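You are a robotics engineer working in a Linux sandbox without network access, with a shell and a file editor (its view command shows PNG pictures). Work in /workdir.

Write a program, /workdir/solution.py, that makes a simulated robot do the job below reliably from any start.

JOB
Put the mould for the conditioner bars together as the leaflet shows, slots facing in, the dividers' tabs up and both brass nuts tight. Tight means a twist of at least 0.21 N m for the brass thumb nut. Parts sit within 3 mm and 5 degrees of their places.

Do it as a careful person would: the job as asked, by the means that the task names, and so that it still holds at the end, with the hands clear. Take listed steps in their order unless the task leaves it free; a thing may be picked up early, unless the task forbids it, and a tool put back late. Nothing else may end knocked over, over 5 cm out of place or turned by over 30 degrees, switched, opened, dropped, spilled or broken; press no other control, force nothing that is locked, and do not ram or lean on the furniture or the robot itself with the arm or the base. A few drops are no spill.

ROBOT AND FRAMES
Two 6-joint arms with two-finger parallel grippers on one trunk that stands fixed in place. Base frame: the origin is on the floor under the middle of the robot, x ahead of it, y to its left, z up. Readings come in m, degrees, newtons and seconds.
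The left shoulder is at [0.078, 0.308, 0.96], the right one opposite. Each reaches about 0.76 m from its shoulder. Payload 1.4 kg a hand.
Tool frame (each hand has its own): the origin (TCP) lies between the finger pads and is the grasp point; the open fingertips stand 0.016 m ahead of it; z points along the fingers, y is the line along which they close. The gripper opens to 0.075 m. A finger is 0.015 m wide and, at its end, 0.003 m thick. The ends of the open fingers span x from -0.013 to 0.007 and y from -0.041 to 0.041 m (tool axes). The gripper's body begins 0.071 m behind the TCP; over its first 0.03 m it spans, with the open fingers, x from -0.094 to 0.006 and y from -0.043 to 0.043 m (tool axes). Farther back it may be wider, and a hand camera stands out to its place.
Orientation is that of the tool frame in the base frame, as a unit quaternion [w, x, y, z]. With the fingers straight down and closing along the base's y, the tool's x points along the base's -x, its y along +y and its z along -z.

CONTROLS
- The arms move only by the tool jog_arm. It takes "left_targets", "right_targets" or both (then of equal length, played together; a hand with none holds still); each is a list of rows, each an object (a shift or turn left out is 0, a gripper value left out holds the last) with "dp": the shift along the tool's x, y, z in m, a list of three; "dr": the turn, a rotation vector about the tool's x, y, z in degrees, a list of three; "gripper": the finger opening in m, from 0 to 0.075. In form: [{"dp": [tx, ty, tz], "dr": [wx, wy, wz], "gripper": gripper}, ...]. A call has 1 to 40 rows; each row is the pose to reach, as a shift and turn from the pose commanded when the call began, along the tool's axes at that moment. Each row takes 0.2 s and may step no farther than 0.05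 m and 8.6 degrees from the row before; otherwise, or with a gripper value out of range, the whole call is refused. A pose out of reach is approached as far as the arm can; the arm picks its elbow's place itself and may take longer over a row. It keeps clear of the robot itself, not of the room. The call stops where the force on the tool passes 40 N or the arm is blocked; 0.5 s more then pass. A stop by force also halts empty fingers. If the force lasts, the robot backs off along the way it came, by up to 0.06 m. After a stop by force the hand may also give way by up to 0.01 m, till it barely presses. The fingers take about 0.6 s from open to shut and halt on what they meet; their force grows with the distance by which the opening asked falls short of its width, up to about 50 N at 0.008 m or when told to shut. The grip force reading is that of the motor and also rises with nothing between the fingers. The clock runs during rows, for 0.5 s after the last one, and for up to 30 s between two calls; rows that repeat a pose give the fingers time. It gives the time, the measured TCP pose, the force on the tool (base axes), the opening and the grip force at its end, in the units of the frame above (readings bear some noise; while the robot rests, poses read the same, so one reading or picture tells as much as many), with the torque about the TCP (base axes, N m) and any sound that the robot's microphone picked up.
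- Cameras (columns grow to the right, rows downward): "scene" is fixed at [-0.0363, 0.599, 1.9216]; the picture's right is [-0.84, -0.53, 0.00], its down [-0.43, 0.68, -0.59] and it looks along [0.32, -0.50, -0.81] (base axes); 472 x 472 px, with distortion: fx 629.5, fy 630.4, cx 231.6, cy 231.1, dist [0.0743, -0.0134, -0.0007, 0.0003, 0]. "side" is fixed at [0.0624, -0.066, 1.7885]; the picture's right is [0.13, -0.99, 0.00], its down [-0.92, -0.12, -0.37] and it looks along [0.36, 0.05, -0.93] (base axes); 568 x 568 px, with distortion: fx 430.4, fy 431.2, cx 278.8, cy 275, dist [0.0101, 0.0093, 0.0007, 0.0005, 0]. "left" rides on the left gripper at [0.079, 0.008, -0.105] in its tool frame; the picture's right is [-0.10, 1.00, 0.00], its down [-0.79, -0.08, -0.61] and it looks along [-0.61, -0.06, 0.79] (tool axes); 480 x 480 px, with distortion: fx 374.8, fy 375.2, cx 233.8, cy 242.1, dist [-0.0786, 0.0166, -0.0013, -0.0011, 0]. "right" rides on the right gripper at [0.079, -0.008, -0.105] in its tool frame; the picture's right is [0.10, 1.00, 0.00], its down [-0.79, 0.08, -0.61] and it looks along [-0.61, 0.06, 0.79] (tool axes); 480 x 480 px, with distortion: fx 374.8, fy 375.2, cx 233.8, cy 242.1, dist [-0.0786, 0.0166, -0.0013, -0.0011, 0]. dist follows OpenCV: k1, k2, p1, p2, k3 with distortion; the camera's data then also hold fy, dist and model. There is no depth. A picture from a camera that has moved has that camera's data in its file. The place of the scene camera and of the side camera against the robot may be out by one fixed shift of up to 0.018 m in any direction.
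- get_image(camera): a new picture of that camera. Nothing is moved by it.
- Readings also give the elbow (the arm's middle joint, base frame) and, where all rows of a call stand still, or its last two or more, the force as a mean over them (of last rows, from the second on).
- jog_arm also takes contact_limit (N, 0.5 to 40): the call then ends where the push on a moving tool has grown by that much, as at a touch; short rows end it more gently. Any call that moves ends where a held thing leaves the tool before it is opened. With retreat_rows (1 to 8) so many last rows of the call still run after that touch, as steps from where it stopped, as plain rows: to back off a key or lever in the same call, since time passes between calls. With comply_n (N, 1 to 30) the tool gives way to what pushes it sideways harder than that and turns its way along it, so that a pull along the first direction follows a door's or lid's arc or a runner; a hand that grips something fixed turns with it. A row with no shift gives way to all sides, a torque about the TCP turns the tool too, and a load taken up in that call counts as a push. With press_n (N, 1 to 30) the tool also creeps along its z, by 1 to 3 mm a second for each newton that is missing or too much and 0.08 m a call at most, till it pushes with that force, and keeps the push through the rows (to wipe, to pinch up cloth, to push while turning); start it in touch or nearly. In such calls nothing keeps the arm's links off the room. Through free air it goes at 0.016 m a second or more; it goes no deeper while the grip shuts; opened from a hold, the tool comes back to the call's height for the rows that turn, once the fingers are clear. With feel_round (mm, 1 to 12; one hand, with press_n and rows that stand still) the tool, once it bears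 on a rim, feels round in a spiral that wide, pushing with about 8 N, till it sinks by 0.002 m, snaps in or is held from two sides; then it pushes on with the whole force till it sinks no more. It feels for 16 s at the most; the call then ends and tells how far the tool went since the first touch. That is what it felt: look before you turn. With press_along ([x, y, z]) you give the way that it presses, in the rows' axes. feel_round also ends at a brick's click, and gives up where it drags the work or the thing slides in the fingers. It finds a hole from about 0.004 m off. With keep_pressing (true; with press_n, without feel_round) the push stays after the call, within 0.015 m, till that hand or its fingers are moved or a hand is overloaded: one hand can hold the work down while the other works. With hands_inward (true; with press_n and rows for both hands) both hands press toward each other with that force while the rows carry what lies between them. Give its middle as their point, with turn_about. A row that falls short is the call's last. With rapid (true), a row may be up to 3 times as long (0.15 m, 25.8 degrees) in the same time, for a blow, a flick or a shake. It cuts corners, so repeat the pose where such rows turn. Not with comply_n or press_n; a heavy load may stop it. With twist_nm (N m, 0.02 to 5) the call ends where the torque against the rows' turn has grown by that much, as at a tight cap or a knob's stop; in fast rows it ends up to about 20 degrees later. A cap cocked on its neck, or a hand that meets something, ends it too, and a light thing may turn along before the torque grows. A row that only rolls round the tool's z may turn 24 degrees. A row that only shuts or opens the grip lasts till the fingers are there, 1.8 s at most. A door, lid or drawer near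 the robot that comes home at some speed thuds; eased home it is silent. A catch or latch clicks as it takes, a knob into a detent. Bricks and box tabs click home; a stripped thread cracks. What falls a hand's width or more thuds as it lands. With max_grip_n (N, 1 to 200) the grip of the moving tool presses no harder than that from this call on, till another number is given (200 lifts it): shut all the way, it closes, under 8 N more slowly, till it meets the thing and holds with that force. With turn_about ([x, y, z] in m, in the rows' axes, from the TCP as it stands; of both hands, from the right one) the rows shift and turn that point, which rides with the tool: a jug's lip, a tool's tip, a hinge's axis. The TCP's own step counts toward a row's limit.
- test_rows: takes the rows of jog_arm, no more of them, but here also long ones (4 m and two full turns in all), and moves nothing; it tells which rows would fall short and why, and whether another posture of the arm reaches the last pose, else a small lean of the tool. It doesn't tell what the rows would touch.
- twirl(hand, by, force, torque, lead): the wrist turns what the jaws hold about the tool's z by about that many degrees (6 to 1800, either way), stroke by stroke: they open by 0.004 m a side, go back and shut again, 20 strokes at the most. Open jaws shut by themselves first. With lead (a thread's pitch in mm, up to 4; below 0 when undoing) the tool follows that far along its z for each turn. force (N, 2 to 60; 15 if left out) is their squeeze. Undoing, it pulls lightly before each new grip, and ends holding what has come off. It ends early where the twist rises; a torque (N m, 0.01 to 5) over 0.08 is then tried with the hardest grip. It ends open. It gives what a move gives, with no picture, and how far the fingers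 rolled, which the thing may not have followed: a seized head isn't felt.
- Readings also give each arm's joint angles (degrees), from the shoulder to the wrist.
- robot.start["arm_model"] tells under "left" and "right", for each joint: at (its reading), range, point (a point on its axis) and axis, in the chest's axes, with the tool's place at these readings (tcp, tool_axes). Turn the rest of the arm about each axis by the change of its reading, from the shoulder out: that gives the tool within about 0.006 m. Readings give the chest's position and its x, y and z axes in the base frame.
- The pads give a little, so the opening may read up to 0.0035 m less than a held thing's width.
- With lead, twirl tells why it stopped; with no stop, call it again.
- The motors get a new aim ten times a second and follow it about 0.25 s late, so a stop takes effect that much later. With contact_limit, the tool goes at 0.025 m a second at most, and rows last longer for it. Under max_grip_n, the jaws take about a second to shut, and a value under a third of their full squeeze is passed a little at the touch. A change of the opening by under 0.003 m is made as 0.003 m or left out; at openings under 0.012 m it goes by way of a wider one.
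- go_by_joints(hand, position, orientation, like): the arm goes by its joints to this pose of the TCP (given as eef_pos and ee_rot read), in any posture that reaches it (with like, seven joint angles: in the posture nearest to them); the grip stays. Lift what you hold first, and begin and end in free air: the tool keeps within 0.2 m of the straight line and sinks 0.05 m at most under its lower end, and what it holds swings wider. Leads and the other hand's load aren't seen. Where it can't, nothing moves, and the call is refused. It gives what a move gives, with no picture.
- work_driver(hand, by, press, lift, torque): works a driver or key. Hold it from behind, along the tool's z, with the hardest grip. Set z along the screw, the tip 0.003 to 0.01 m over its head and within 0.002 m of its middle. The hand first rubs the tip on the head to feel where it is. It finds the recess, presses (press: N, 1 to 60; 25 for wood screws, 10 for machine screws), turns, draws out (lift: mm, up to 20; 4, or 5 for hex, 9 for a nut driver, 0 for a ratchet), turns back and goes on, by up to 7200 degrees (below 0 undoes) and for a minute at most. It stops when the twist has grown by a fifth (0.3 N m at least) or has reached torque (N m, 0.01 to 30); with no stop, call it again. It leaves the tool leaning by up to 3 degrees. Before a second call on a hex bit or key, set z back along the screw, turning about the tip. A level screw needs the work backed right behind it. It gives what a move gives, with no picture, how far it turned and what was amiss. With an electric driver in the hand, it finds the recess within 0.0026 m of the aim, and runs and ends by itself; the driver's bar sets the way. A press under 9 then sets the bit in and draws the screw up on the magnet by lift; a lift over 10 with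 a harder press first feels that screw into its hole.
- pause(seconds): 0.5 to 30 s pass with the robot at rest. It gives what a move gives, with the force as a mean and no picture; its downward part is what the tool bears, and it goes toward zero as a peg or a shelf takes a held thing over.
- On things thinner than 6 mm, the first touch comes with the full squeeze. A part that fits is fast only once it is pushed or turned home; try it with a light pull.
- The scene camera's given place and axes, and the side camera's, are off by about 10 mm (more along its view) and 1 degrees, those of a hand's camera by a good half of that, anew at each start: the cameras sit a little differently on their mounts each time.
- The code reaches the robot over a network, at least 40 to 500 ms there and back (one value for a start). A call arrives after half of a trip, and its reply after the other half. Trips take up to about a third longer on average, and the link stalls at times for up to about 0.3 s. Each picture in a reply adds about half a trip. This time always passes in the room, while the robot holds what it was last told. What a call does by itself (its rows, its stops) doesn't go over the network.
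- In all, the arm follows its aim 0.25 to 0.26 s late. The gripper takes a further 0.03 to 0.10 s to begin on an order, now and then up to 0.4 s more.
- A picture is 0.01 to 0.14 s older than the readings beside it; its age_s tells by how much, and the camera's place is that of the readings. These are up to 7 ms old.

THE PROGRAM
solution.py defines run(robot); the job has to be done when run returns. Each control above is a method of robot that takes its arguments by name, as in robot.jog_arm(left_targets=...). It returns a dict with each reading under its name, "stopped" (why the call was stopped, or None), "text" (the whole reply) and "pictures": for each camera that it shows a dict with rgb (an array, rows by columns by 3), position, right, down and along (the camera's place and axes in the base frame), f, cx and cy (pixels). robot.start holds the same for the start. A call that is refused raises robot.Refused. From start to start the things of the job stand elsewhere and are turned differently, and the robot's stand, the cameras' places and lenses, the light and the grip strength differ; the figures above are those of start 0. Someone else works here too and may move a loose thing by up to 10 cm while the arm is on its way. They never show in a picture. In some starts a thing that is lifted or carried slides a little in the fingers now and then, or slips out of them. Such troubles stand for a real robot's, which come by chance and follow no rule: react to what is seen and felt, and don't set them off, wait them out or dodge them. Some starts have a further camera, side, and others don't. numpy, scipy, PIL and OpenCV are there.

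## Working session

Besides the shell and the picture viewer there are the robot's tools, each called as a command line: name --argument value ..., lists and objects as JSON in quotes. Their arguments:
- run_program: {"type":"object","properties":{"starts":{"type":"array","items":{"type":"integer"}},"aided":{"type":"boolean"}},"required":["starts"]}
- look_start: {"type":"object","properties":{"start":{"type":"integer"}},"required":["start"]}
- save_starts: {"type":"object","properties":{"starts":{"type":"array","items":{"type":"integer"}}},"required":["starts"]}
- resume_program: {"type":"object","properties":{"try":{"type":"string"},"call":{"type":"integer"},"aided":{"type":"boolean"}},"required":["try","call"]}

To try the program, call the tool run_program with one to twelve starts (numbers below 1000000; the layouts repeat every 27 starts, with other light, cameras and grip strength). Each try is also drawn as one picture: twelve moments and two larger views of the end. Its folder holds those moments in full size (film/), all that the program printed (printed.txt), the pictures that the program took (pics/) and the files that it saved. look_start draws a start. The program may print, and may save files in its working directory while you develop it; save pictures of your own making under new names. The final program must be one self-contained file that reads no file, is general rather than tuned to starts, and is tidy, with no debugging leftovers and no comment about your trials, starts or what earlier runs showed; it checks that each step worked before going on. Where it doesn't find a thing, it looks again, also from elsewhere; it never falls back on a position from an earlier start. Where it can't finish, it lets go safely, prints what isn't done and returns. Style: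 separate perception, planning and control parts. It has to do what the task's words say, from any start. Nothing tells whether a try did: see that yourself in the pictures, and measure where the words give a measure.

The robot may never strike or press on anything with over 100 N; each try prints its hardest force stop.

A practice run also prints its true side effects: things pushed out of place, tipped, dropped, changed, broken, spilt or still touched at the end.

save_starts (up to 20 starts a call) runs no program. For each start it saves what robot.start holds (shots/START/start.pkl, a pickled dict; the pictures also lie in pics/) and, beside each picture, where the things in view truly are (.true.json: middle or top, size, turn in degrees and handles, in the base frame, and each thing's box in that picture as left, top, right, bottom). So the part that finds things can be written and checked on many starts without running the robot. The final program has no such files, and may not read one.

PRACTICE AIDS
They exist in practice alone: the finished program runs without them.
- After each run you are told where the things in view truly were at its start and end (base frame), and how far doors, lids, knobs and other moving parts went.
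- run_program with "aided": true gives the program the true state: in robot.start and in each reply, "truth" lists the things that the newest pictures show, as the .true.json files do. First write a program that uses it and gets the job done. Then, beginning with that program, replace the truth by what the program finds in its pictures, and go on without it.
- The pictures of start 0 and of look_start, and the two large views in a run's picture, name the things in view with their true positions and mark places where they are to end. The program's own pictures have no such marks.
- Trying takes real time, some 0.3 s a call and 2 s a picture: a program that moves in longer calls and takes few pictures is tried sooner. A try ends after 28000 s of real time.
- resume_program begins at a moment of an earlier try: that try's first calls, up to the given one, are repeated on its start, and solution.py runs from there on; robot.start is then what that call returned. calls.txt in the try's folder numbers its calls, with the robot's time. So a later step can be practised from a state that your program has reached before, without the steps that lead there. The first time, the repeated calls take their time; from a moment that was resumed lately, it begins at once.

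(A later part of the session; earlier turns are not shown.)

View /workdir/v/m0.png

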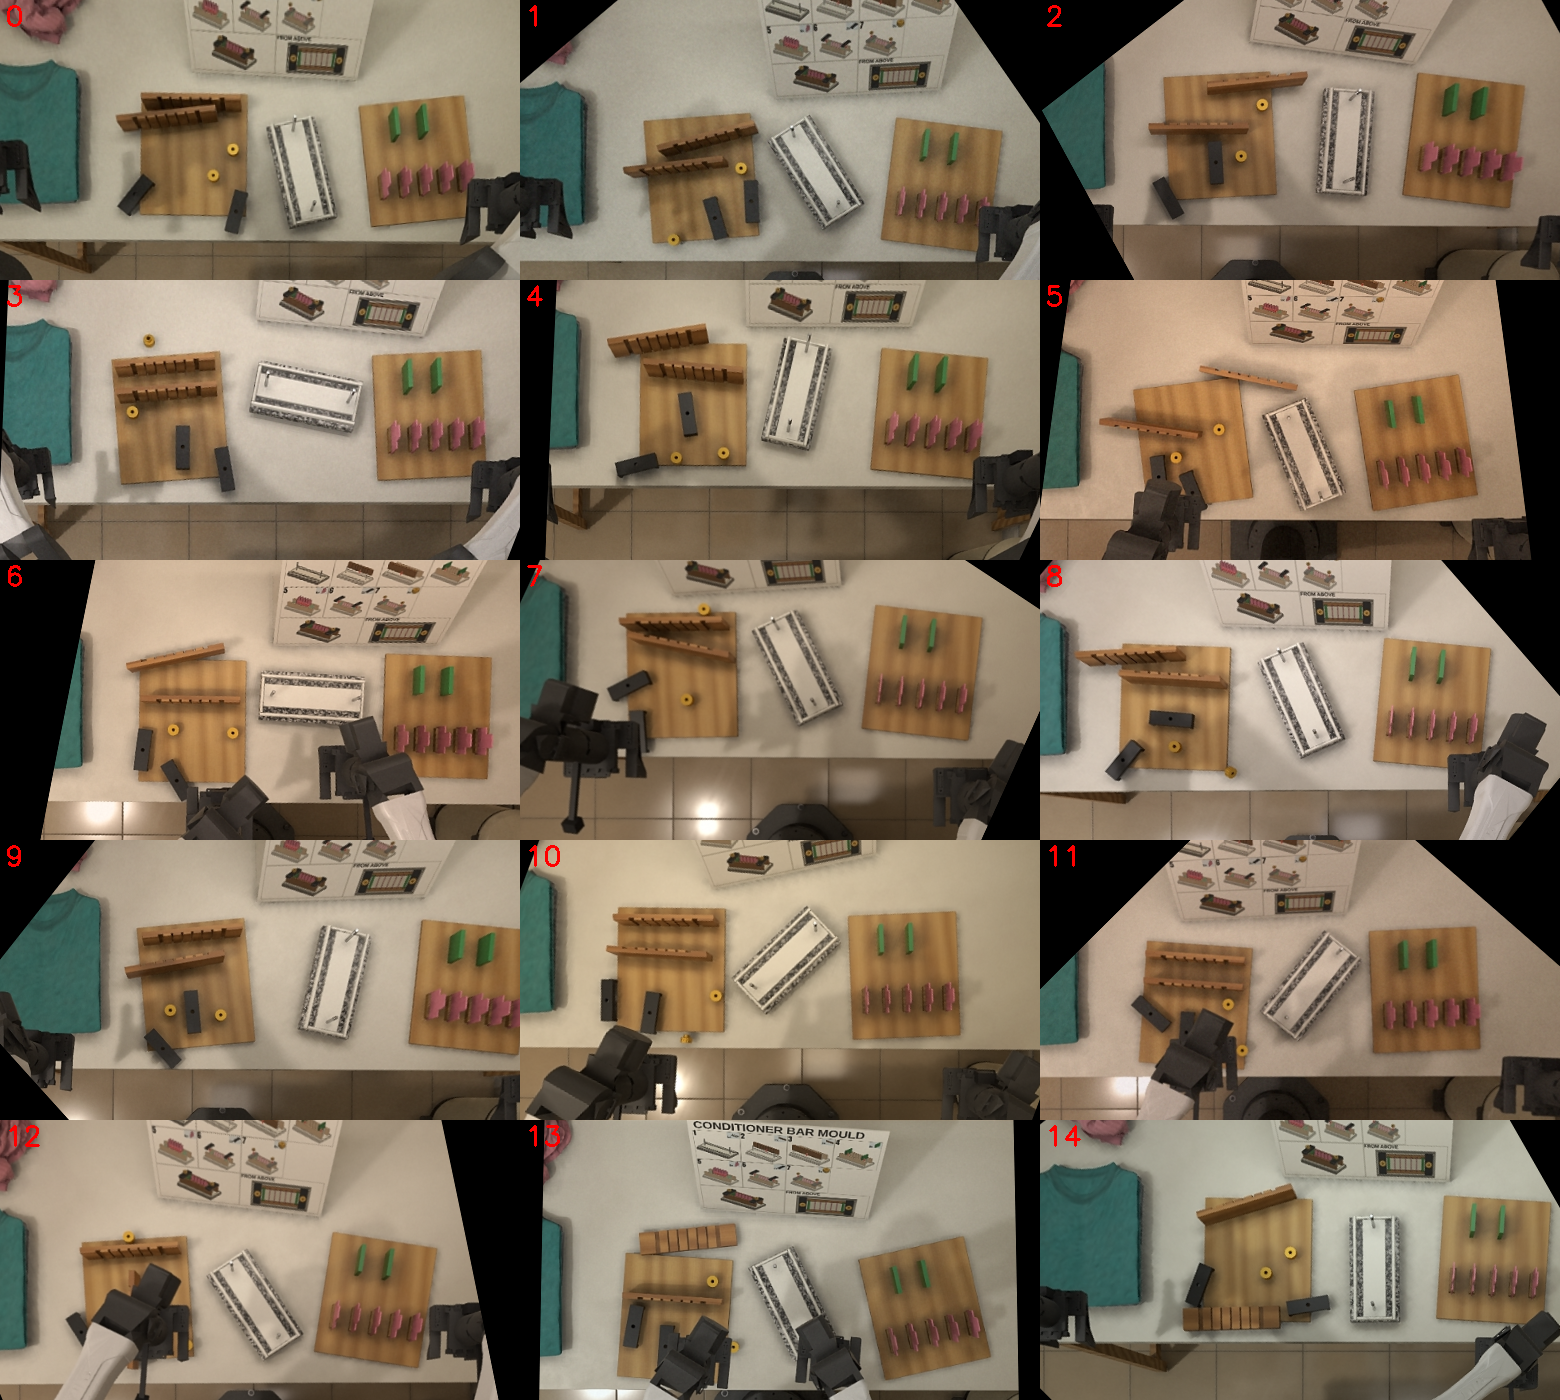

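View /workdir/v/m1.png

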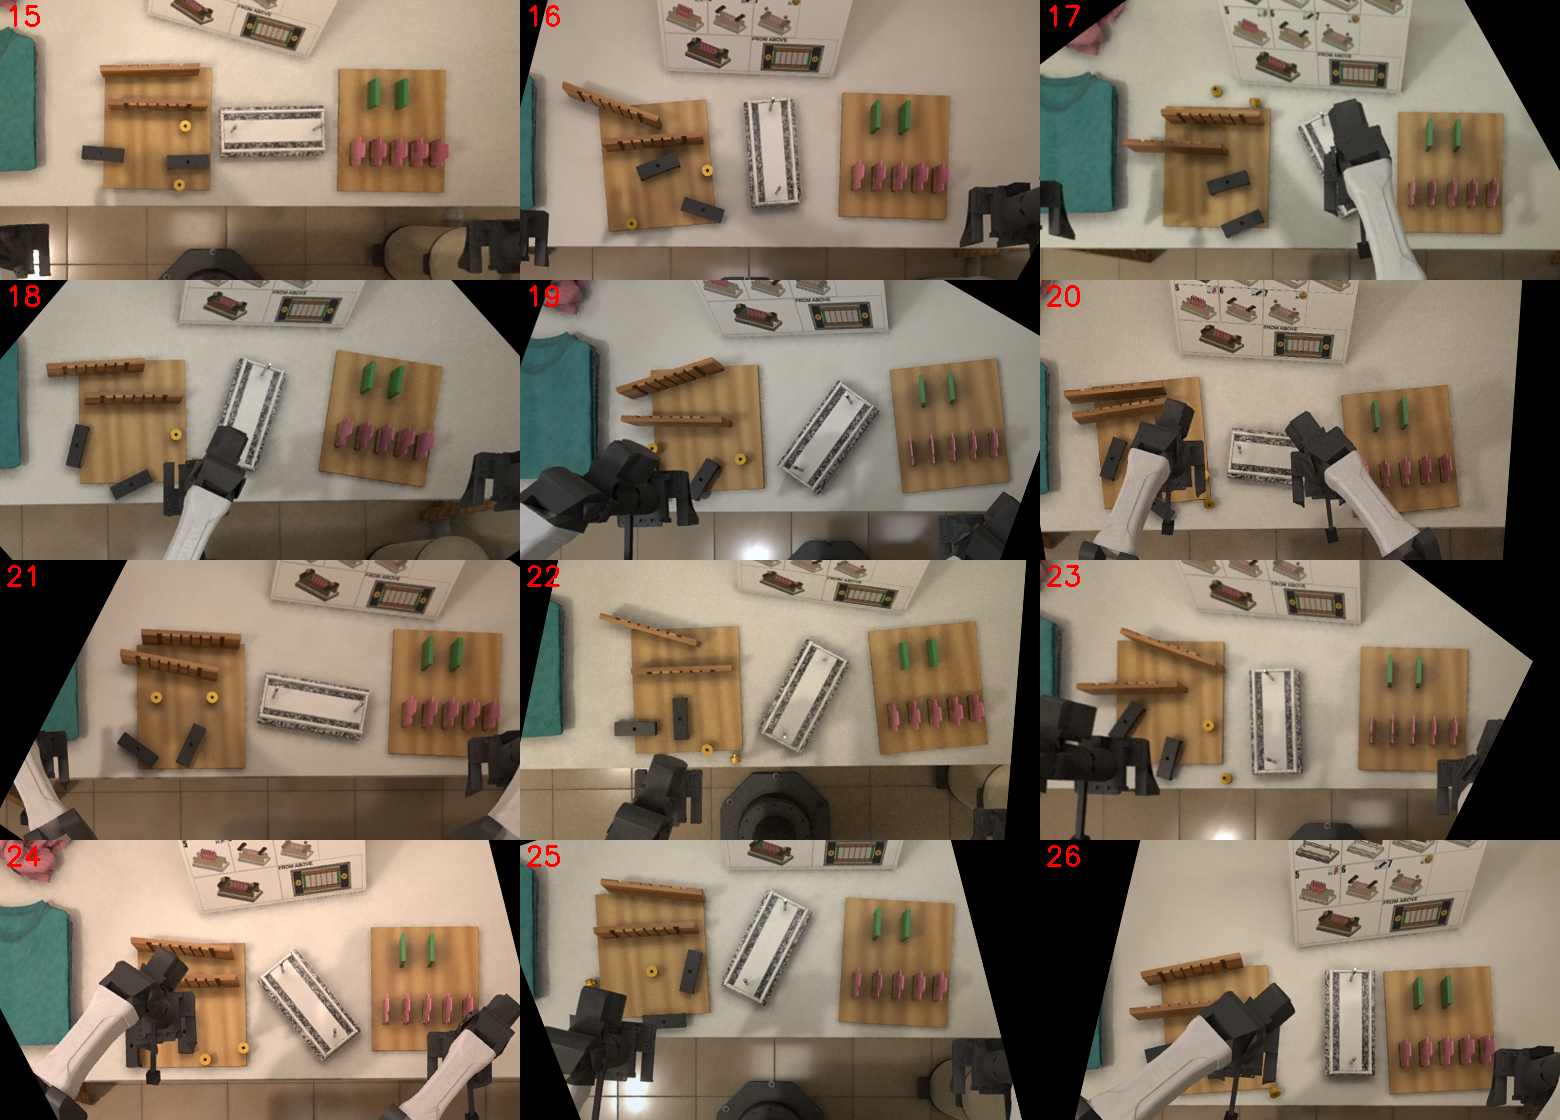

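```bash
cd /workdir; mkdir -p src exp
cat > exp/kin0.py <<'E'
import numpy as np
from scipy.spatial.transform import Rotation as Rot
def rot(v): return Rot.from_rotvec(v).as_matrix()
class Chain:
    def __init__(s,m,chest):
        k=[0,1,3,4,5,6]
        s.at=np.radians(np.array(m['at'])[k]); s.rng=np.radians(np.array(m['range'])[k])
        s.pt=np.array(m['point'])[k]+chest; s.ax=np.array(m['axis'])[k]; s.ax/=np.linalg.norm(s.ax,axis=1)[:,None]
        s.tcp=np.array(m['tcp'])+chest; s.R0=Rot.from_matrix(np.array(m['tool_axes']).T).as_matrix()
    def fk(s,q,jac=False):
        R=np.eye(3);t=np.zeros(3);P=[];A=[]
        for i in range(6):
            P.append(R@s.pt[i]+t);A.append(R@s.ax[i])
            r=rot(s.ax[i]*(q[i]-s.at[i])); t=t+R@(s.pt[i]-r@s.pt[i]); R=R@r
        p=R@s.tcp+t
        if jac:
            P=np.array(P);A=np.array(A)
            return p,R@s.R0,np.vstack([np.cross(A,p-P).T,A.T]),P
        return p,R@s.R0
    def ik(s,p,R,q0=None):
        az=np.arctan2(p[1]-s.pt[0][1],p[0]-s.pt[0][0])*s.ax[0][2]
        q=np.array([az,0.6,0,0,1.57,0]) if q0 is None else q0.copy()
        if q0 is None: q[2]=1.2;q[3]=0.8
        for it in range(60):
            a,B,J,_=s.fk(q,True)
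            e=np.r_[p-a,0.2*Rot.from_matrix(R@B.T).as_rotvec()];J=J*np.array([1,1,1,.2,.2,.2])[:,None]
            if np.linalg.norm(e)<1e-5:break
            d=np.linalg.solve(J.T@J+1e-4*np.eye(6),J.T@e); d*=min(1,0.4/np.abs(d).max())
            q=np.clip(q+d,s.rng[:,0],s.rng[:,1])
        return q,np.linalg.norm(e)
def down(yaw,tilt=0,lean=0):
    """yaw: heading of -x tool axis; tilt: fingers outward"""
    return rot([0,0,np.radians(yaw)])@rot([0,-np.radians(tilt),0])@rot([np.radians(lean),0,0])@np.diag([-1.,1,-1])
E
python3 - <<'E'
import sys,pickle;sys.path.insert(0,'exp')
from kin0 import *
np.set_printoptions(precision=4,suppress=True,linewidth=150)
for s in (0,6):
  st=pickle.load(open(f'shots/{s}/start.pkl','rb'))
  for h in ('left','right'):
    c=Chain(st['arm_model'][h],np.array(st['chest position']))
    p,R,J,P=c.fk(np.radians([0,0,90,0,90,0]),True)
    print(h,p,R.ravel());print(np.c_[P,J[3:].T])
for z in (0.77,0.83):
 for tilt in (0,10,20,30,40,50):
  out=[]
  for yaw in (0,45,90,115):
    best=0
    for r in np.arange(0.4,0.8,0.01):
        R=rot([0,-np.radians(tilt),0])@down(yaw)
        q,e=c.ik(np.array([0.06+r,-0.3,z]),R)
        if e<1e-3:best=r
    out.append(round(best,2))
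  print(z,tilt,out)
E
```

```text
left [0.5652 0.3001 1.2399] [ 0.0001  0.      1.     -0.0001  1.     -0.     -1.     -0.0001  0.0001]
[[ 0.06    0.3001  0.919   0.      0.     -1.    ]
 [ 0.08    0.3001  0.9599 -0.      1.      0.    ]
 [ 0.0799  0.3001  1.2239 -0.      1.      0.    ]
 [ 0.3249  0.3001  1.2839 -0.      1.      0.    ]
 [ 0.3989  0.3001  1.3235 -0.0001 -0.      1.    ]
 [ 0.4342  0.3001  1.284  -1.      0.     -0.0001]]
right [ 0.5653 -0.2999  1.24  ] [ 0.      0.      1.     -0.0001  1.     -0.     -1.     -0.0001  0.    ]
[[ 0.06   -0.2999  0.919   0.      0.      1.    ]
 [ 0.08   -0.2999  0.9599  0.      1.      0.    ]
 [ 0.08   -0.2998  1.2239  0.      1.      0.    ]
 [ 0.325  -0.2999  1.2839  0.      1.     -0.    ]
 [ 0.399  -0.2999  1.3234  0.     -0.     -1.    ]
 [ 0.4343 -0.2999  1.2839  1.     -0.      0.    ]]
left [0.5651 0.3    1.2401] [ 0.      0.0001  1.     -0.      1.     -0.0001 -1.     -0.      0.    ]
[[ 0.0599  0.3001  0.9192  0.      0.     -1.    ]
 [ 0.0799  0.3001  0.9601 -0.      1.      0.    ]
 [ 0.0799  0.3001  1.2241 -0.      1.     -0.    ]
 [ 0.3248  0.3001  1.2841 -0.      1.     -0.    ]
 [ 0.3988  0.3001  1.3236 -0.      0.0001  1.    ]
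 [ 0.4341  0.3001  1.2841 -1.      0.      0.    ]]
right [ 0.5652 -0.2998  1.2401] [ 0.     -0.0001  1.      0.0001  1.      0.0001 -1.      0.0001  0.    ]
[[ 0.0599 -0.2999  0.9192  0.      0.      1.    ]
 [ 0.0799 -0.2999  0.9601 -0.      1.      0.    ]
 [ 0.0799 -0.2999  1.2241 -0.      1.     -0.    ]
 [ 0.3249 -0.2999  1.2841 -0.      1.     -0.    ]
 [ 0.399  -0.2999  1.3236 -0.     -0.     -1.    ]
 [ 0.4342 -0.2999  1.2841  1.      0.0001  0.    ]]
0.77 0 [np.float64(0.49), np.float64(0.5), np.float64(0.53), np.float64(0.55)]
0.77 10 [np.float64(0.53), np.float64(0.54), np.float64(0.57), np.float64(0.59)]
0.77 20 [np.float64(0.57), np.float64(0.58), np.float64(0.61), np.float64(0.63)]
0.77 30 [np.float64(0.61), np.float64(0.62), np.float64(0.65), np.float64(0.67)]
0.77 40 [np.float64(0.65), np.float64(0.66), np.float64(0.69), np.float64(0.7)]
0.77 50 [np.float64(0.69), np.float64(0.7), np.float64(0.71), np.float64(0.72)]
0.83 0 [np.float64(0.48), np.float64(0.49), np.float64(0.52), np.float64(0.54)]
0.83 10 [np.float64(0.52), np.float64(0.53), np.float64(0.56), np.float64(0.58)]
0.83 20 [np.float64(0.56), np.float64(0.57), np.float64(0.6), np.float64(0.62)]
0.83 30 [np.float64(0.6), np.float64(0.62), np.float64(0.64), np.float64(0.66)]
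0.83 40 [np.float64(0.65), np.float64(0.66), np.float64(0.68), np.float64(0.7)]
0.83 50 [np.float64(0.69), np.float64(0.69), np.float64(0.71), np.float64(0.73)]
```

```bash
cd /workdir; cat > exp/base0.py <<'E'
import numpy as np, pickle, time
from scipy.spatial.transform import Rotation as Rot
np.set_printoptions(precision=4,suppress=True,linewidth=170)
def rot(v): return Rot.from_rotvec(v).as_matrix()
def down(yaw,tilt=0,lean=0):
    return rot([0,0,np.radians(yaw)])@rot([0,-np.radians(tilt),0])@rot([np.radians(lean),0,0])@np.diag([-1.,1,-1])
def quat(R): return Rot.from_matrix(R).as_quat(scalar_first=True).tolist()
def mat(q): return Rot.from_quat(q,scalar_first=True).as_matrix()
LOG=[]
class A:
    def __init__(s,robot,h):
        s.r=robot;s.h=h;s.take(robot.start);s.cp,s.cR=s.p.copy(),s.R.copy()
    def take(s,o):
        h=s.h
        if h+'_eef_pos' in o:
            s.p=np.array(o[h+'_eef_pos']);s.R=mat(o[h+'_ee_rot']);s.f=np.array(o[h+'_contact_force']);s.w=o[h+'_grip_width'];s.o=o
        LOG.append(o);return o
    def show(s,tag=''):
        o=s.o;h=s.h
        print(tag,h,'t%.1f'%o['time_s'],'p',s.p,'err mm',np.round((s.p-s.cp)*1e3,1),'deg',np.round(np.degrees(Rot.from_matrix(s.R@s.cR.T).as_rotvec()),2),'F',s.f,'M',o[h+'_moment'],'w',s.w,o[h+'_grip_force'],'q',o[h+'_joint angles'],o['stopped'])
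    def go(s,p,R,**k):
        try:o=s.r.go_by_joints(hand=s.h,position=[float(x) for x in p],orientation=quat(R),**k)
        except s.r.Refused as e: print('refused',e);return None
        s.cp,s.cR=np.array(p,float),R.copy();s.take(o);s.show('go');return o
    def jog(s,p=None,R=None,g=None,step=0.03,astep=7,hold=0,n=None,show=True,**k):
        p=s.cp if p is None else np.array(p,float);R=s.cR if R is None else R
        dp=s.cR.T@(p-s.cp);dr=np.degrees(Rot.from_matrix(s.cR.T@R).as_rotvec())
        n=n or max(1,int(np.ceil(max(np.linalg.norm(dp)/step,np.linalg.norm(dr)/astep))))
        rows=[dict(dp=(dp*min(i,n)/n).tolist(),dr=(dr*min(i,n)/n).tolist(),**({} if g is None else {'gripper':g})) for i in range(1,n+1+hold)]
        o=s.r.jog_arm(**{s.h+'_targets':rows},**k);s.cp,s.cR=p.copy(),R.copy();s.take(o)
        if show:s.show('jog')
        return o
    def pic(s,cam=None):
        o=s.r.get_image(camera=cam or s.h);LOG.append(o);return o
def save(): pickle.dump(LOG,open('log.pkl','wb'))
E
cat > exp/e1.py <<'E'
def run(robot):
    L,R=A(robot,'left'),A(robot,'right')
    t=time.time()
    o=R.go([0.44,-0.2,0.95],down(20));print(o['text'],list(o),list(o['pictures']))
    o=R.pic();print(o['text'],list(o),list(o['pictures']))
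    o=R.jog([0.42,-0.16,0.88],down(13));print(o['text'],list(o),list(o['pictures']))
    R.pic()
    R.jog([0.37,-0.17,0.875],down(13));R.pic()
    R.jog([0.45,-0.15,0.86],down(100));R.pic()
    R.jog([0.37,-0.175,0.87],down(100));R.pic()
    R.jog([0.45,-0.2,0.96],down(20))
    R.jog([0.62,-0.15,0.95],down(15,45));R.pic()
    R.jog([0.44,-0.4,0.92],down(5));R.pic()
    R.jog([0.43,-0.4,0.86],down(5));R.pic()
    R.jog([0.42,-0.36,0.87],down(-85));R.pic()
    R.jog([0.56,-0.41,0.85],down(5,20));R.pic()
    L.go([0.45,0.2,0.93],down(-10));L.pic()
    L.jog([0.56,0.18,0.85],down(0,25));L.pic()
    L.jog([0.45,0.07,0.9],down(-20,10))
    L.jog([0.45,0.07,0.8],down(-20,10));L.pic()
    L.jog([0.43,0.07,0.79],down(-20,35));L.pic()
    L.jog([0.4,0.267,0.86],down(-30,0))
    L.jog([0.4,0.267,0.80],down(-40,0));L.pic()
    L.jog([0.39,0.267,0.80],down(10,35));L.pic()
    L.pic('scene');L.pic('side')
    print(time.time()-t);save()
E
cat exp/base0.py exp/e1.py > solution.py
```

```text
(no output)
```

run_program --starts '[0]' --aided true

```text
start 0: the program ran to its end; ended at 38 s after 37 calls; force stops 0; side effects: none; picture: runs/004_start0/film.png
truly, at the start (base frame, m): mould base middle [0.46, -0.151, 0.787], turned -167.0 degrees; slotted side middle [0.622, 0.123, 0.775], turned -91.0 degrees; end wall middle [0.572, -0.378, 0.771], turned -84.0 degrees; clamp bar middle [0.4, 0.267, 0.754], turned 50.0 degrees; slotted side middle [0.582, 0.182, 0.775], turned -84.0 degrees; end wall middle [0.58, -0.448, 0.771], turned -84.0 degrees; clamp bar middle [0.358, 0.014, 0.754], turned 75.0 degrees; pink divider middle [0.424, -0.354, 0.783], turned -84.0 degrees; pink divider middle [0.429, -0.404, 0.783], turned -84.0 degrees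; pink divider middle [0.435, -0.454, 0.783], turned -84.0 degrees; pink divider middle [0.44, -0.504, 0.783], turned -84.0 degrees; pink divider middle [0.446, -0.553, 0.783], turned -84.0 degrees; brass thumb nut middle [0.511, 0.023, 0.758], turned 71.0 degrees; brass thumb nut middle [0.446, 0.071, 0.758], turned -125.0 degrees; parts board middle [0.495, -0.447, 0.751], turned -84.0 degrees; folded teal t-shirt middle [0.554, 0.546, 0.769], turned -89.0 degrees
truly, at the end (base frame, m): mould base middle [0.46, -0.151, 0.787], turned -167.0 degrees; slotted side middle [0.622, 0.123, 0.775], turned -91.0 degrees; end wall middle [0.572, -0.378, 0.771], turned -84.0 degrees; clamp bar middle [0.4, 0.267, 0.754], turned 50.0 degrees; slotted side middle [0.582, 0.182, 0.775], turned -84.0 degrees; end wall middle [0.58, -0.448, 0.771], turned -84.0 degrees; clamp bar middle [0.358, 0.014, 0.754], turned 75.0 degrees; pink divider middle [0.424, -0.354, 0.783], turned -84.0 degrees; pink divider middle [0.429, -0.404, 0.783], turned -84.0 degrees; pink divider middle [0.435, -0.454, 0.783], turned -84.0 degrees; pink divider middle [0.44, -0.504, 0.783], turned -84.0 degrees; pink divider middle [0.446, -0.553, 0.783], turned -84.0 degrees; brass thumb nut middle [0.511, 0.023, 0.758], turned 71.0 degrees; brass thumb nut middle [0.446, 0.071, 0.758], turned -125.0 degrees; parts board middle [0.495, -0.447, 0.751], turned -84.0 degrees; parts board middle [0.507, 0.124, 0.744], turned -91.0 degrees
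p [ 0.6119 -0.1505  0.9354] err mm [ -8.1  -0.5 -14.6] deg [-1.3   3.16  0.95] F [4.6 1.6 1.6] M [-0.05, 0.04, 0.03] w 0.075 0.1 q [15.1, 41.0, 0.0, 66.1, 31.3, 89.7, -1.0] None
jog right t16.3 p [ 0.4412 -0.3974  0.9235] err mm [1.2 2.6 3.5] deg [ 0.51 -1.13 -0.76] F [-5.5  1.3 -0.9] M [0.05, -0.08, -0.03] w 0.075 0.0 q [-12.8, 37.0, 0.0, 68.2, 73.8, 89.3, -17.0] None
jog right t17.6 p [ 0.4296 -0.3964  0.8676] err mm [-0.4  3.6  7.6] deg [ 0.57  0.14 -0.3 ] F [ 0.7 -0.3  1.1] M [0.06, 0.02, -0.01] w 0.075 0.0 q [-12.9, 37.4, 0.0, 80.5, 62.4, 89.4, -17.6] None
jog right t20.8 p [ 0.4187 -0.3572  0.864 ] err mm [-1.3  2.8 -6. ] deg [0.91 1.5  2.38] F [ 3.3 -1.  -1.1] M [0.02, 0.0, 0.03] w 0.075 0.0 q [-15.6, 29.1, 0.0, 94.9, 57.7, 89.6, 67.0] None
jog right t24.4 p [ 0.5554 -0.4131  0.8558] err mm [-4.6 -3.1  5.8] deg [-0.24  0.07 -1.67] F [-5.2  0.2  0.6] M [0.01, 0.04, -0.03] w 0.075 0.0 q [-13.3, 49.1, 0.0, 62.8, 48.9, 84.6, -15.8] None
go left t25.7 p [0.4463 0.1947 0.929 ] err mm [-3.7 -5.3 -1. ] deg [-0.33  0.14 -2.86] F [-4.9  0.5 -0.6] M [0.0, -0.01, -0.05] w 0.075 0.1 q [14.9, 40.8, 0.0, 60.9, 78.4, 89.7, 2.0] None
jog left t27.4 p [0.5551 0.1795 0.8596] err mm [-4.9 -0.5  9.6] deg [-0.34  0.99 -1.13] F [-0.5 -0.1  1.2] M [-0.02, 0.09, -0.05] w 0.075 0.1 q [14.3, 44.8, 0.0, 70.5, 41.3, 95.0, 12.1] None
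jog left t29.2 p [0.4533 0.0704 0.8863] err mm [  3.3   0.4 -13.7] deg [ 0.48 -0.21  0.97] F [-0.3 -0.4 -1.4] M [0.05, -0.01, 0.02] w 0.075 0.1 q [30.1, 44.7, 0.0, 62.9, 62.7, 92.4, 10.8] None
jog left t30.6 p [0.4501 0.0708 0.8105] err mm [ 0.1  0.8 10.5] deg [ 0.39 -0.2   0.62] F [ 0.4 -0.2  0.3] M [0.04, 0.05, -0.01] w 0.075 0.1 q [30.3, 47.9, 0.0, 74.9, 47.5, 92.4, 10.6] None
jog left t32.0 p [0.416  0.0792 0.7739] err mm [-14.    9.2 -16.1] deg [ 2.29  4.68 -0.34] F [ 2.2 -0.9 -1.5] M [0.01, 0.03, -0.02] w 0.075 0.2 q [33.4, 32.4, 0.0, 116.4, 2.2, 96.8, 11.0] None
jog left t34.3 p [0.4041 0.2616 0.862 ] err mm [ 4.1 -5.4  2. ] deg [-0.9  -2.01  1.15] F [-2.9  1.1 -0.6] M [-0.07, -0.05, 0.03] w 0.075 0.1 q [8.6, 27.6, 0.0, 97.1, 53.1, 89.4, -20.2] None
jog left t35.3 p [0.3957 0.2666 0.8053] err mm [-4.3 -0.4  5.3] deg [-0.3   0.84  1.93] F [ 0.4 -0.5  0.4] M [-0.02, 0.04, 0.04] w 0.075 0.1 q [9.0, 33.5, 0.0, 102.6, 44.8, 89.5, -28.9] None
jog left t37.7 p [0.3813 0.2688 0.7927] err mm [-8.7  1.8 -7.3] deg [ 0.26  3.14 -1.77] F [ 3.1  0.2 -1. ] M [-0.01, 0.07, -0.02] w 0.075 0.0 q [8.5, 12.9, 0.0, 142.1, -5.6, 99.3, 13.9] None
53.53318810462952
```

```bash
cd /workdir; ls runs/004_start0 runs/004_start0/pics | head -80; head -c 4500 runs/004_start0/printed.txt; head -5 runs/004_start0/calls.txt
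cat > exp/mont.py <<'E'
import cv2,numpy as np,sys
def mont(files,out,cols=3,scale=1,flip=False,size=None):
    ims=[]
    for f in files:
        im=cv2.imread(f) if isinstance(f,str) else f
        if flip: im=im[::-1,::-1].copy()
        if size: im=cv2.resize(im,size,interpolation=cv2.INTER_AREA)
        if scale!=1: im=cv2.resize(im,None,fx=scale,fy=scale,interpolation=cv2.INTER_CUBIC if scale>1 else cv2.INTER_AREA)
        if isinstance(f,str): cv2.putText(im,f.split('/')[-1][:-4],(3,14),0,0.5,(0,0,255),1)
        ims.append(im)
    H=max(i.shape[0] for i in ims);W=max(i.shape[1] for i in ims)
    ims=[cv2.copyMakeBorder(i,0,H-i.shape[0],0,W-i.shape[1],0) for i in ims]
    while len(ims)%cols: ims.append(np.zeros_like(ims[0]))
    cv2.imwrite(out,np.vstack([np.hstack(ims[i:i+cols]) for i in range(0,len(ims),cols)]))
if __name__=='__main__':
    mont(sys.argv[4:],sys.argv[1],int(sys.argv[2]),float(sys.argv[3]))
E
python3 exp/mont.py v/a.png 3 1 $(ls runs/004_start0/pics/*right.png | tail -n +2);python3 exp/mont.py v/b.png 3 1 $(ls runs/004_start0/pics/*left.png | tail -n +2)
```

```text
runs/004_start0:
calls.txt
film
film.png
log.pkl
pics
printed.txt
solution.py

runs/004_start0/pics:
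000_left.json
000_left.png
000_right.json
000_right.png
000_scene.json
000_scene.png
000_side.json
000_side.png
002_right.json
002_right.png
004_right.json
004_right.png
006_right.json
006_right.png
009_right.json
009_right.png
011_right.json
011_right.png
015_right.json
015_right.png
017_right.json
017_right.png
019_right.json
019_right.png
022_right.json
022_right.png
024_right.json
024_right.png
026_left.json
026_left.png
029_left.json
029_left.png
032_left.json
032_left.png
034_left.json
034_left.png
038_left.json
038_left.png
040_left.json
040_left.png
041_scene.json
041_scene.png
042_side.json
042_side.png
go right t1.4 p [ 0.4413 -0.1946  0.9511] err mm [1.3 5.4 1.1] deg [ 0.76 -1.03  2.84] F [-4.6 -0.7 -1.8] M [-0.02, -0.02, 0.03] w 0.075 0.1 q [16.0, 38.1, 0.0, 60.0, 80.7, 89.6, -6.7] None
time_s: 1.4
left_eef_pos: [0.2877, 0.4255, 1.0037]
left_ee_rot: [-0.003, -0.006, 1.0, 0.0]
left_contact_force: [0.9, -1.1, 0.7]
left_moment: [-0.02, 0.01, 0.03]
left_grip_width: 0.075
left_grip_force: 0.0
left_joint angles: [-24.8, 6.4, 0.0, 92.5, 81.4, 90.1, -24.1]
left_elbow: [0.105, 0.321, 1.2219]
right_eef_pos: [0.4413, -0.1946, 0.9511]
right_ee_rot: [0.01, -0.198, 0.98, 0.005]
right_contact_force: [-4.6, -0.7, -1.8]
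right_moment: [-0.02, -0.02, 0.03]
right_grip_width: 0.075
right_grip_force: 0.1
right_joint angles: [16.0, 38.1, 0.0, 60.0, 80.7, 89.6, -6.7]
right_elbow: [0.2361, -0.249, 1.1679]
chest position: [-0.0, 0.0001, 0.9599]
chest axes: [[1.0, 0.0002, 0.0], [-0.0002, 1.0, 0.0], [0.0, 0.0, 1.0]] ['stopped', 'text', 'time_s', 'left_eef_pos', 'left_ee_rot', 'left_contact_force', 'left_moment', 'left_grip_width', 'left_grip_force', 'left_joint angles', 'left_elbow', 'right_eef_pos', 'right_ee_rot', 'right_contact_force', 'right_moment', 'right_grip_width', 'right_grip_force', 'right_joint angles', 'right_elbow', 'chest position', 'chest axes', 'truth', 'pictures'] []
taken ['stopped', 'text', 'taken', 'truth', 'pictures'] ['right']
jog right t2.8 p [ 0.4184 -0.1615  0.8795] err mm [-1.6 -1.5 -0.5] deg [0.11 1.05 0.89] F [ 2.8  0.7 -0.1] M [0.03, 0.05, 0.02] w 0.075 0.0 q [20.2, 38.5, 0.0, 76.2, 66.3, 89.5, 6.3] None
time_s: 2.8
left_eef_pos: [0.2878, 0.4253, 1.0037]
left_ee_rot: [-0.003, -0.006, 1.0, 0.0]
left_contact_force: [0.1, 0.3, -0.5]
left_moment: [-0.01, -0.01, -0.02]
left_grip_width: 0.075
left_grip_force: 0.1
left_joint angles: [-24.8, 6.4, 0.0, 92.5, 81.4, 90.1, -24.1]
left_elbow: [0.105, 0.321, 1.2219]
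right_eef_pos: [0.4184, -0.1615, 0.8795]
right_ee_rot: [-0.009, -0.121, 0.993, 0.002]
right_contact_force: [2.8, 0.7, -0.1]
right_moment: [0.03, 0.05, 0.02]
right_grip_width: 0.075
right_grip_force: 0.0
right_joint angles: [20.2, 38.5, 0.0, 76.2, 66.3, 89.5, 6.3]
right_elbow: [0.233, -0.236, 1.1672]
right joints allow a turn about the tool's z of: [110.0, -130.0]
chest position: [-0.0, 0.0001, 0.9599]
chest axes: [[1.0, 0.0, 0.0], [0.0, 1.0, 0.0], [0.0, 0.0, 1.0]] ['stopped', 'text', 'time_s', 'left_eef_pos', 'left_ee_rot', 'left_contact_force', 'left_moment', 'left_grip_width', 'left_grip_force', 'left_joint angles', 'left_elbow', 'right_eef_pos', 'right_ee_rot', 'right_contact_force', 'right_moment', 'right_grip_width', 'right_grip_force', 'right_joint angles', 'right_elbow', "right joints allow a turn about the tool's z of", 'chest position', 'chest axes', 'truth', 'pictures'] []
jog right t3.9 p [ 0.3676 -0.1731  0.873 ] err mm [-2.4 -3.1 -2. ] deg [-0.36  2.15  0.44] F [ 3.   0.2 -0.4] M [-0.01, 0.01, 0.02] w 0.075 0.0 q [21.2, 28.4, 0.0, 94.0, 59.6, 89.5, 7.8] None
jog right t7.1 p [ 0.4476 -0.1524  0.8646] err mm [-2.4 -2.4  4.6] deg [ 0.76 -0.34 -2.46] F [-3.2 -2.1 -0.7] M [0.02, -0.02, -0.03] w 0.075 0.2 q [26.4, 37.4, 0.0, 81.2, 60.8, 89.5, -71.0] None
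jog right t8.3 p [ 0.3693 -0.1777  0.8666] err mm [-0.7 -2.7 -3.4] deg [-0.48  1.75  0.3 ] F [ 2.5  0.8 -0.3] M [0.02, 0.0, 0.04] w 0.075 0.0 q [28.6, 22.0, 0.0, 104.6, 55.1, 89.5, -71.7] None
jog right t11.4 p [ 0.451  -0.1982  0.9645] err mm [1.  1.8 4.5] deg [ 0.77 -1.73  2.15] F [-5.6 -1.1 -1.3] M [0.03, -0.03, 0.02] w 0.075 0.1 q [15.2, 40.5, 0.0, 53.0, 84.6, 89.7, -6.9] None
jog right t13.3 p [ 0.6119 -0.1505  0.9354] err mm [ -8.1  -0.5 -14.6] deg [-1.3   3.16  0.95] F [4.6 1.6 1.6] M [-0.05, 0.04, 0.03] w 0.075 0.1 q [15.1, 41.0, 0.0, 66.1, 31.3, 89.7, -1.0] None
jog right t16.3 p [ 0.4412 -0.3974  0.9235] err mm [1.2 2.6 3.5] deg [ 0.51 -1.13 -0.76] F [-5.5  1.3 -0.9] M [0.05, -0.08, -0.03] w 0.075 0.0 q [-12.8, 37.0, 0.0, 68.2, 73.8, 89.3, -17.0] None
jog right t17.6 p [ 0.4296 -0.3964  0.8676] err mm [-0.4  3.6  7.6] deg [ 0.57  0.14 -0.3 ] F [ 0.7 -0.3  1.1] M [0.06, 0.02, -0.01] w 0.075 0.0 q [-12.9, 37.4, 0.0, 80.5, 62.4, 89.4, -17.6] None
jog right t20.8 p [ 0.4187 -0.3572  0.864 ] err mm [-1.3  2.8 -6. ] deg [0.91 1.5  2.38] F [ 3.3 -1.  -1.1] M [0.02, 0.0, 0.03] w 0.075 0.0 q [-15.6, 29.1, 0.0, 94.9, 57.7, 89.6, 67.0] None
jog right t24.4 p [ 0.5554 -0.4131  0.8558] err mm [-4.6 -3.1  5.8] deg [-0.24  0.07 -1.67] F [-5.2  0.2  0.6] M [0.01, 0.04, -0.03] w 0.075 0.0 q [-13.3, 49.1, 0.0, 62.8, 48.9, 84.6, -15.8] None
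go left t25.7 p [0.44631 1.4 s go_by_joints
2 1.5 s get_image
3 2.8 s jog_arm
4 2.8 s get_image
5 3.9 s jog_arm
```

View /workdir/v/a.png

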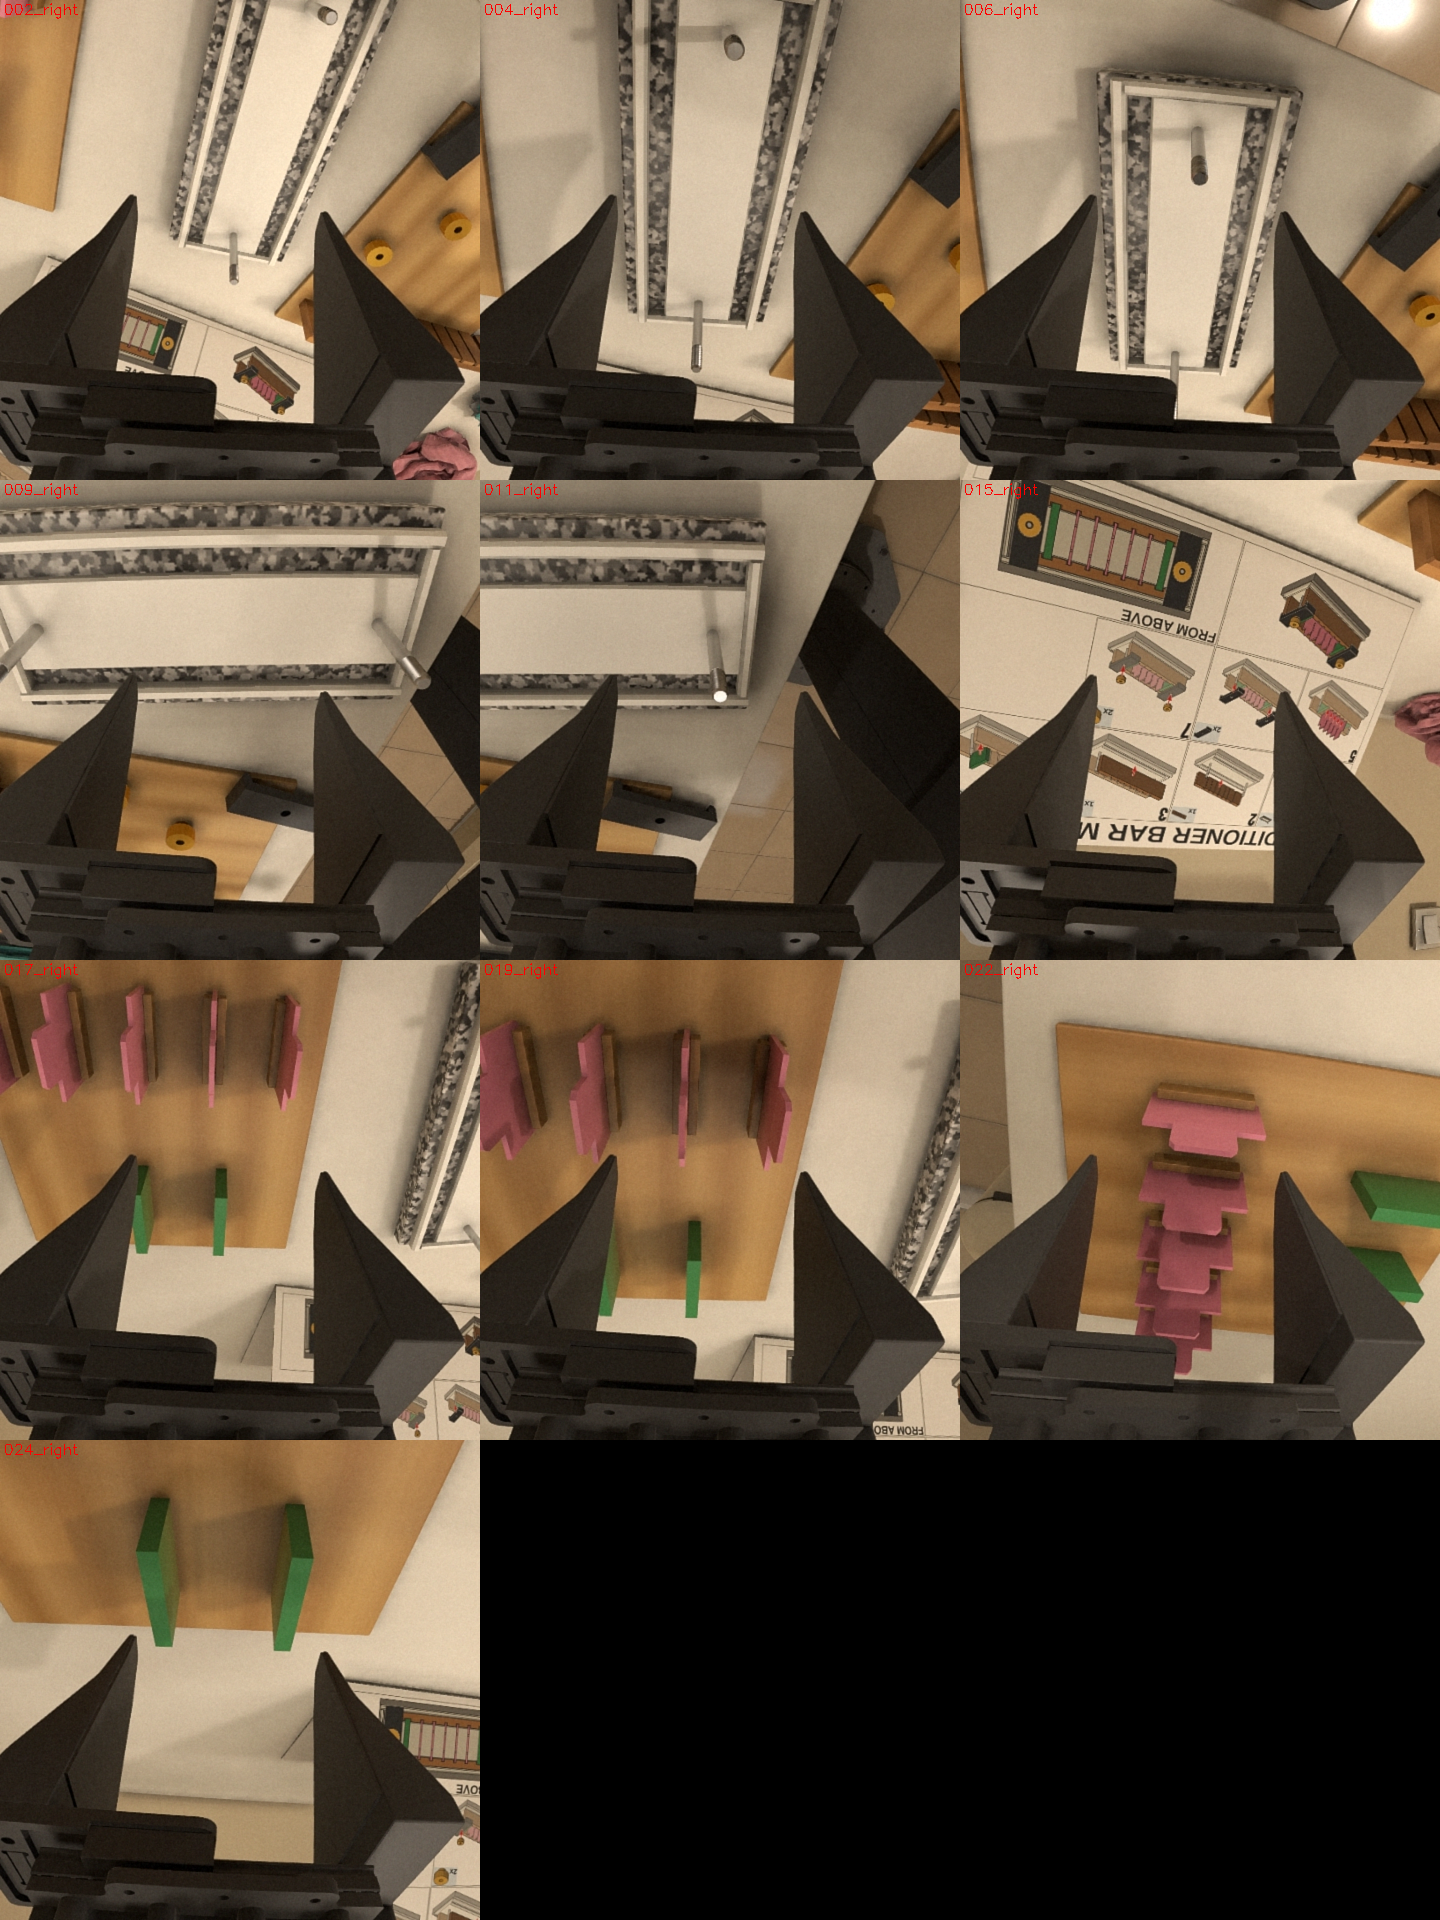

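View /workdir/v/b.png

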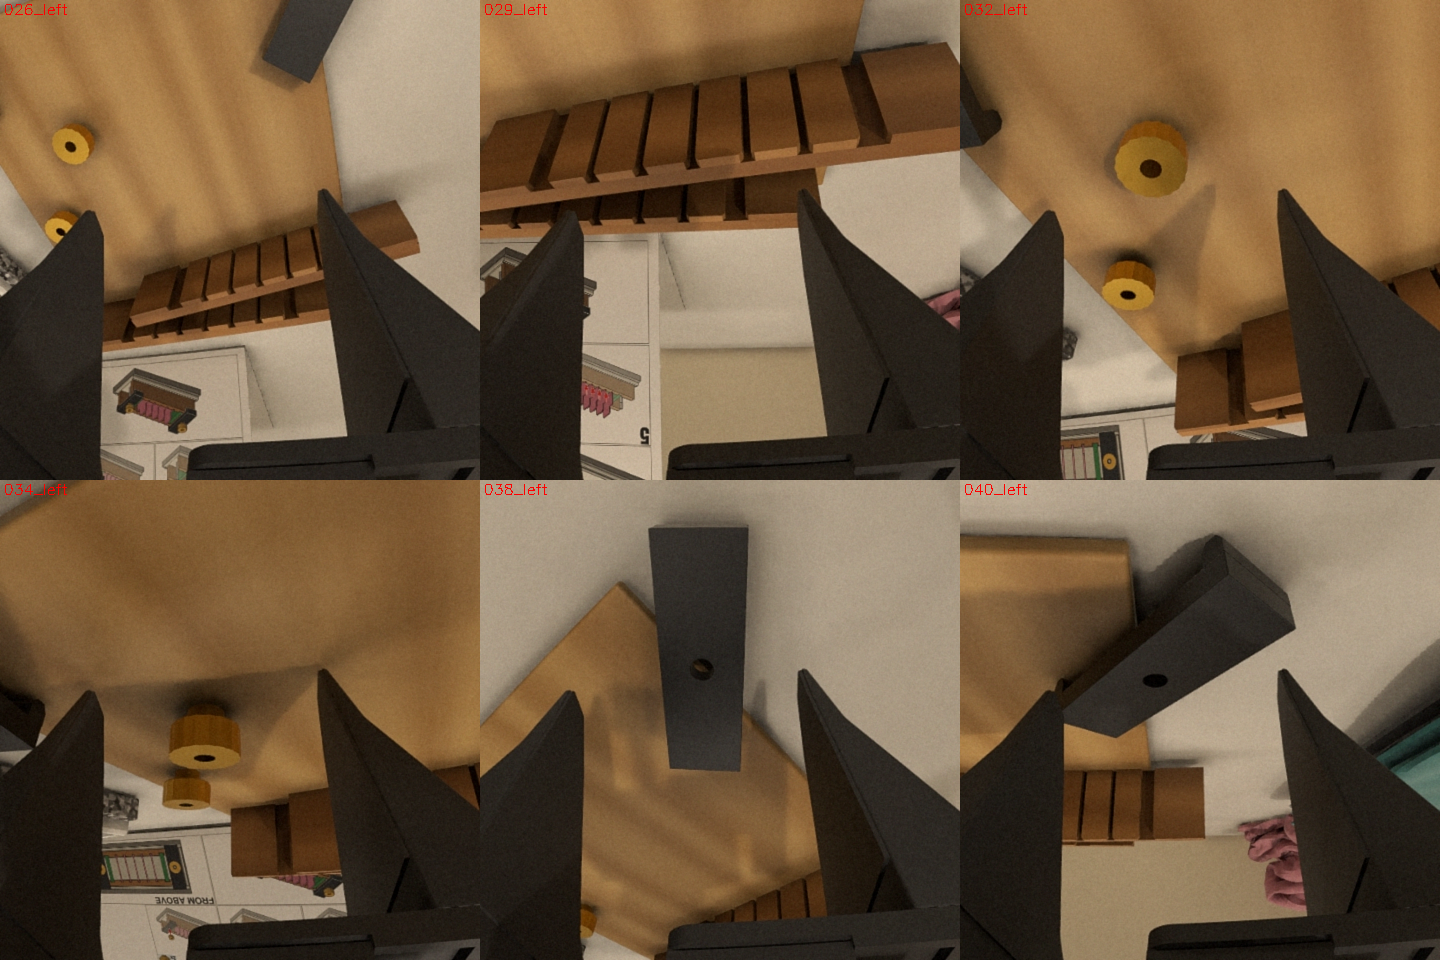

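```bash
cd /workdir; python3 - <<'E'
import cv2,numpy as np,sys
sys.path.insert(0,'exp');from mont import mont
def crop(f,x,y,w,h,s):
    im=cv2.imread('runs/004_start0/pics/'+f+'.png')[y:y+h,x:x+w]
    return cv2.resize(im,None,fx=s,fy=s,interpolation=cv2.INTER_CUBIC)[::-1,::-1].copy()
mont([crop('015_right',25,0,240,150,3.2),crop('006_right',120,55,240,150,3.2),crop('011_right',100,10,240,230,3.2),crop('029_left',230,20,240,230,3.2)],'v/a.png',2)
E
```

```text
(no output)
```

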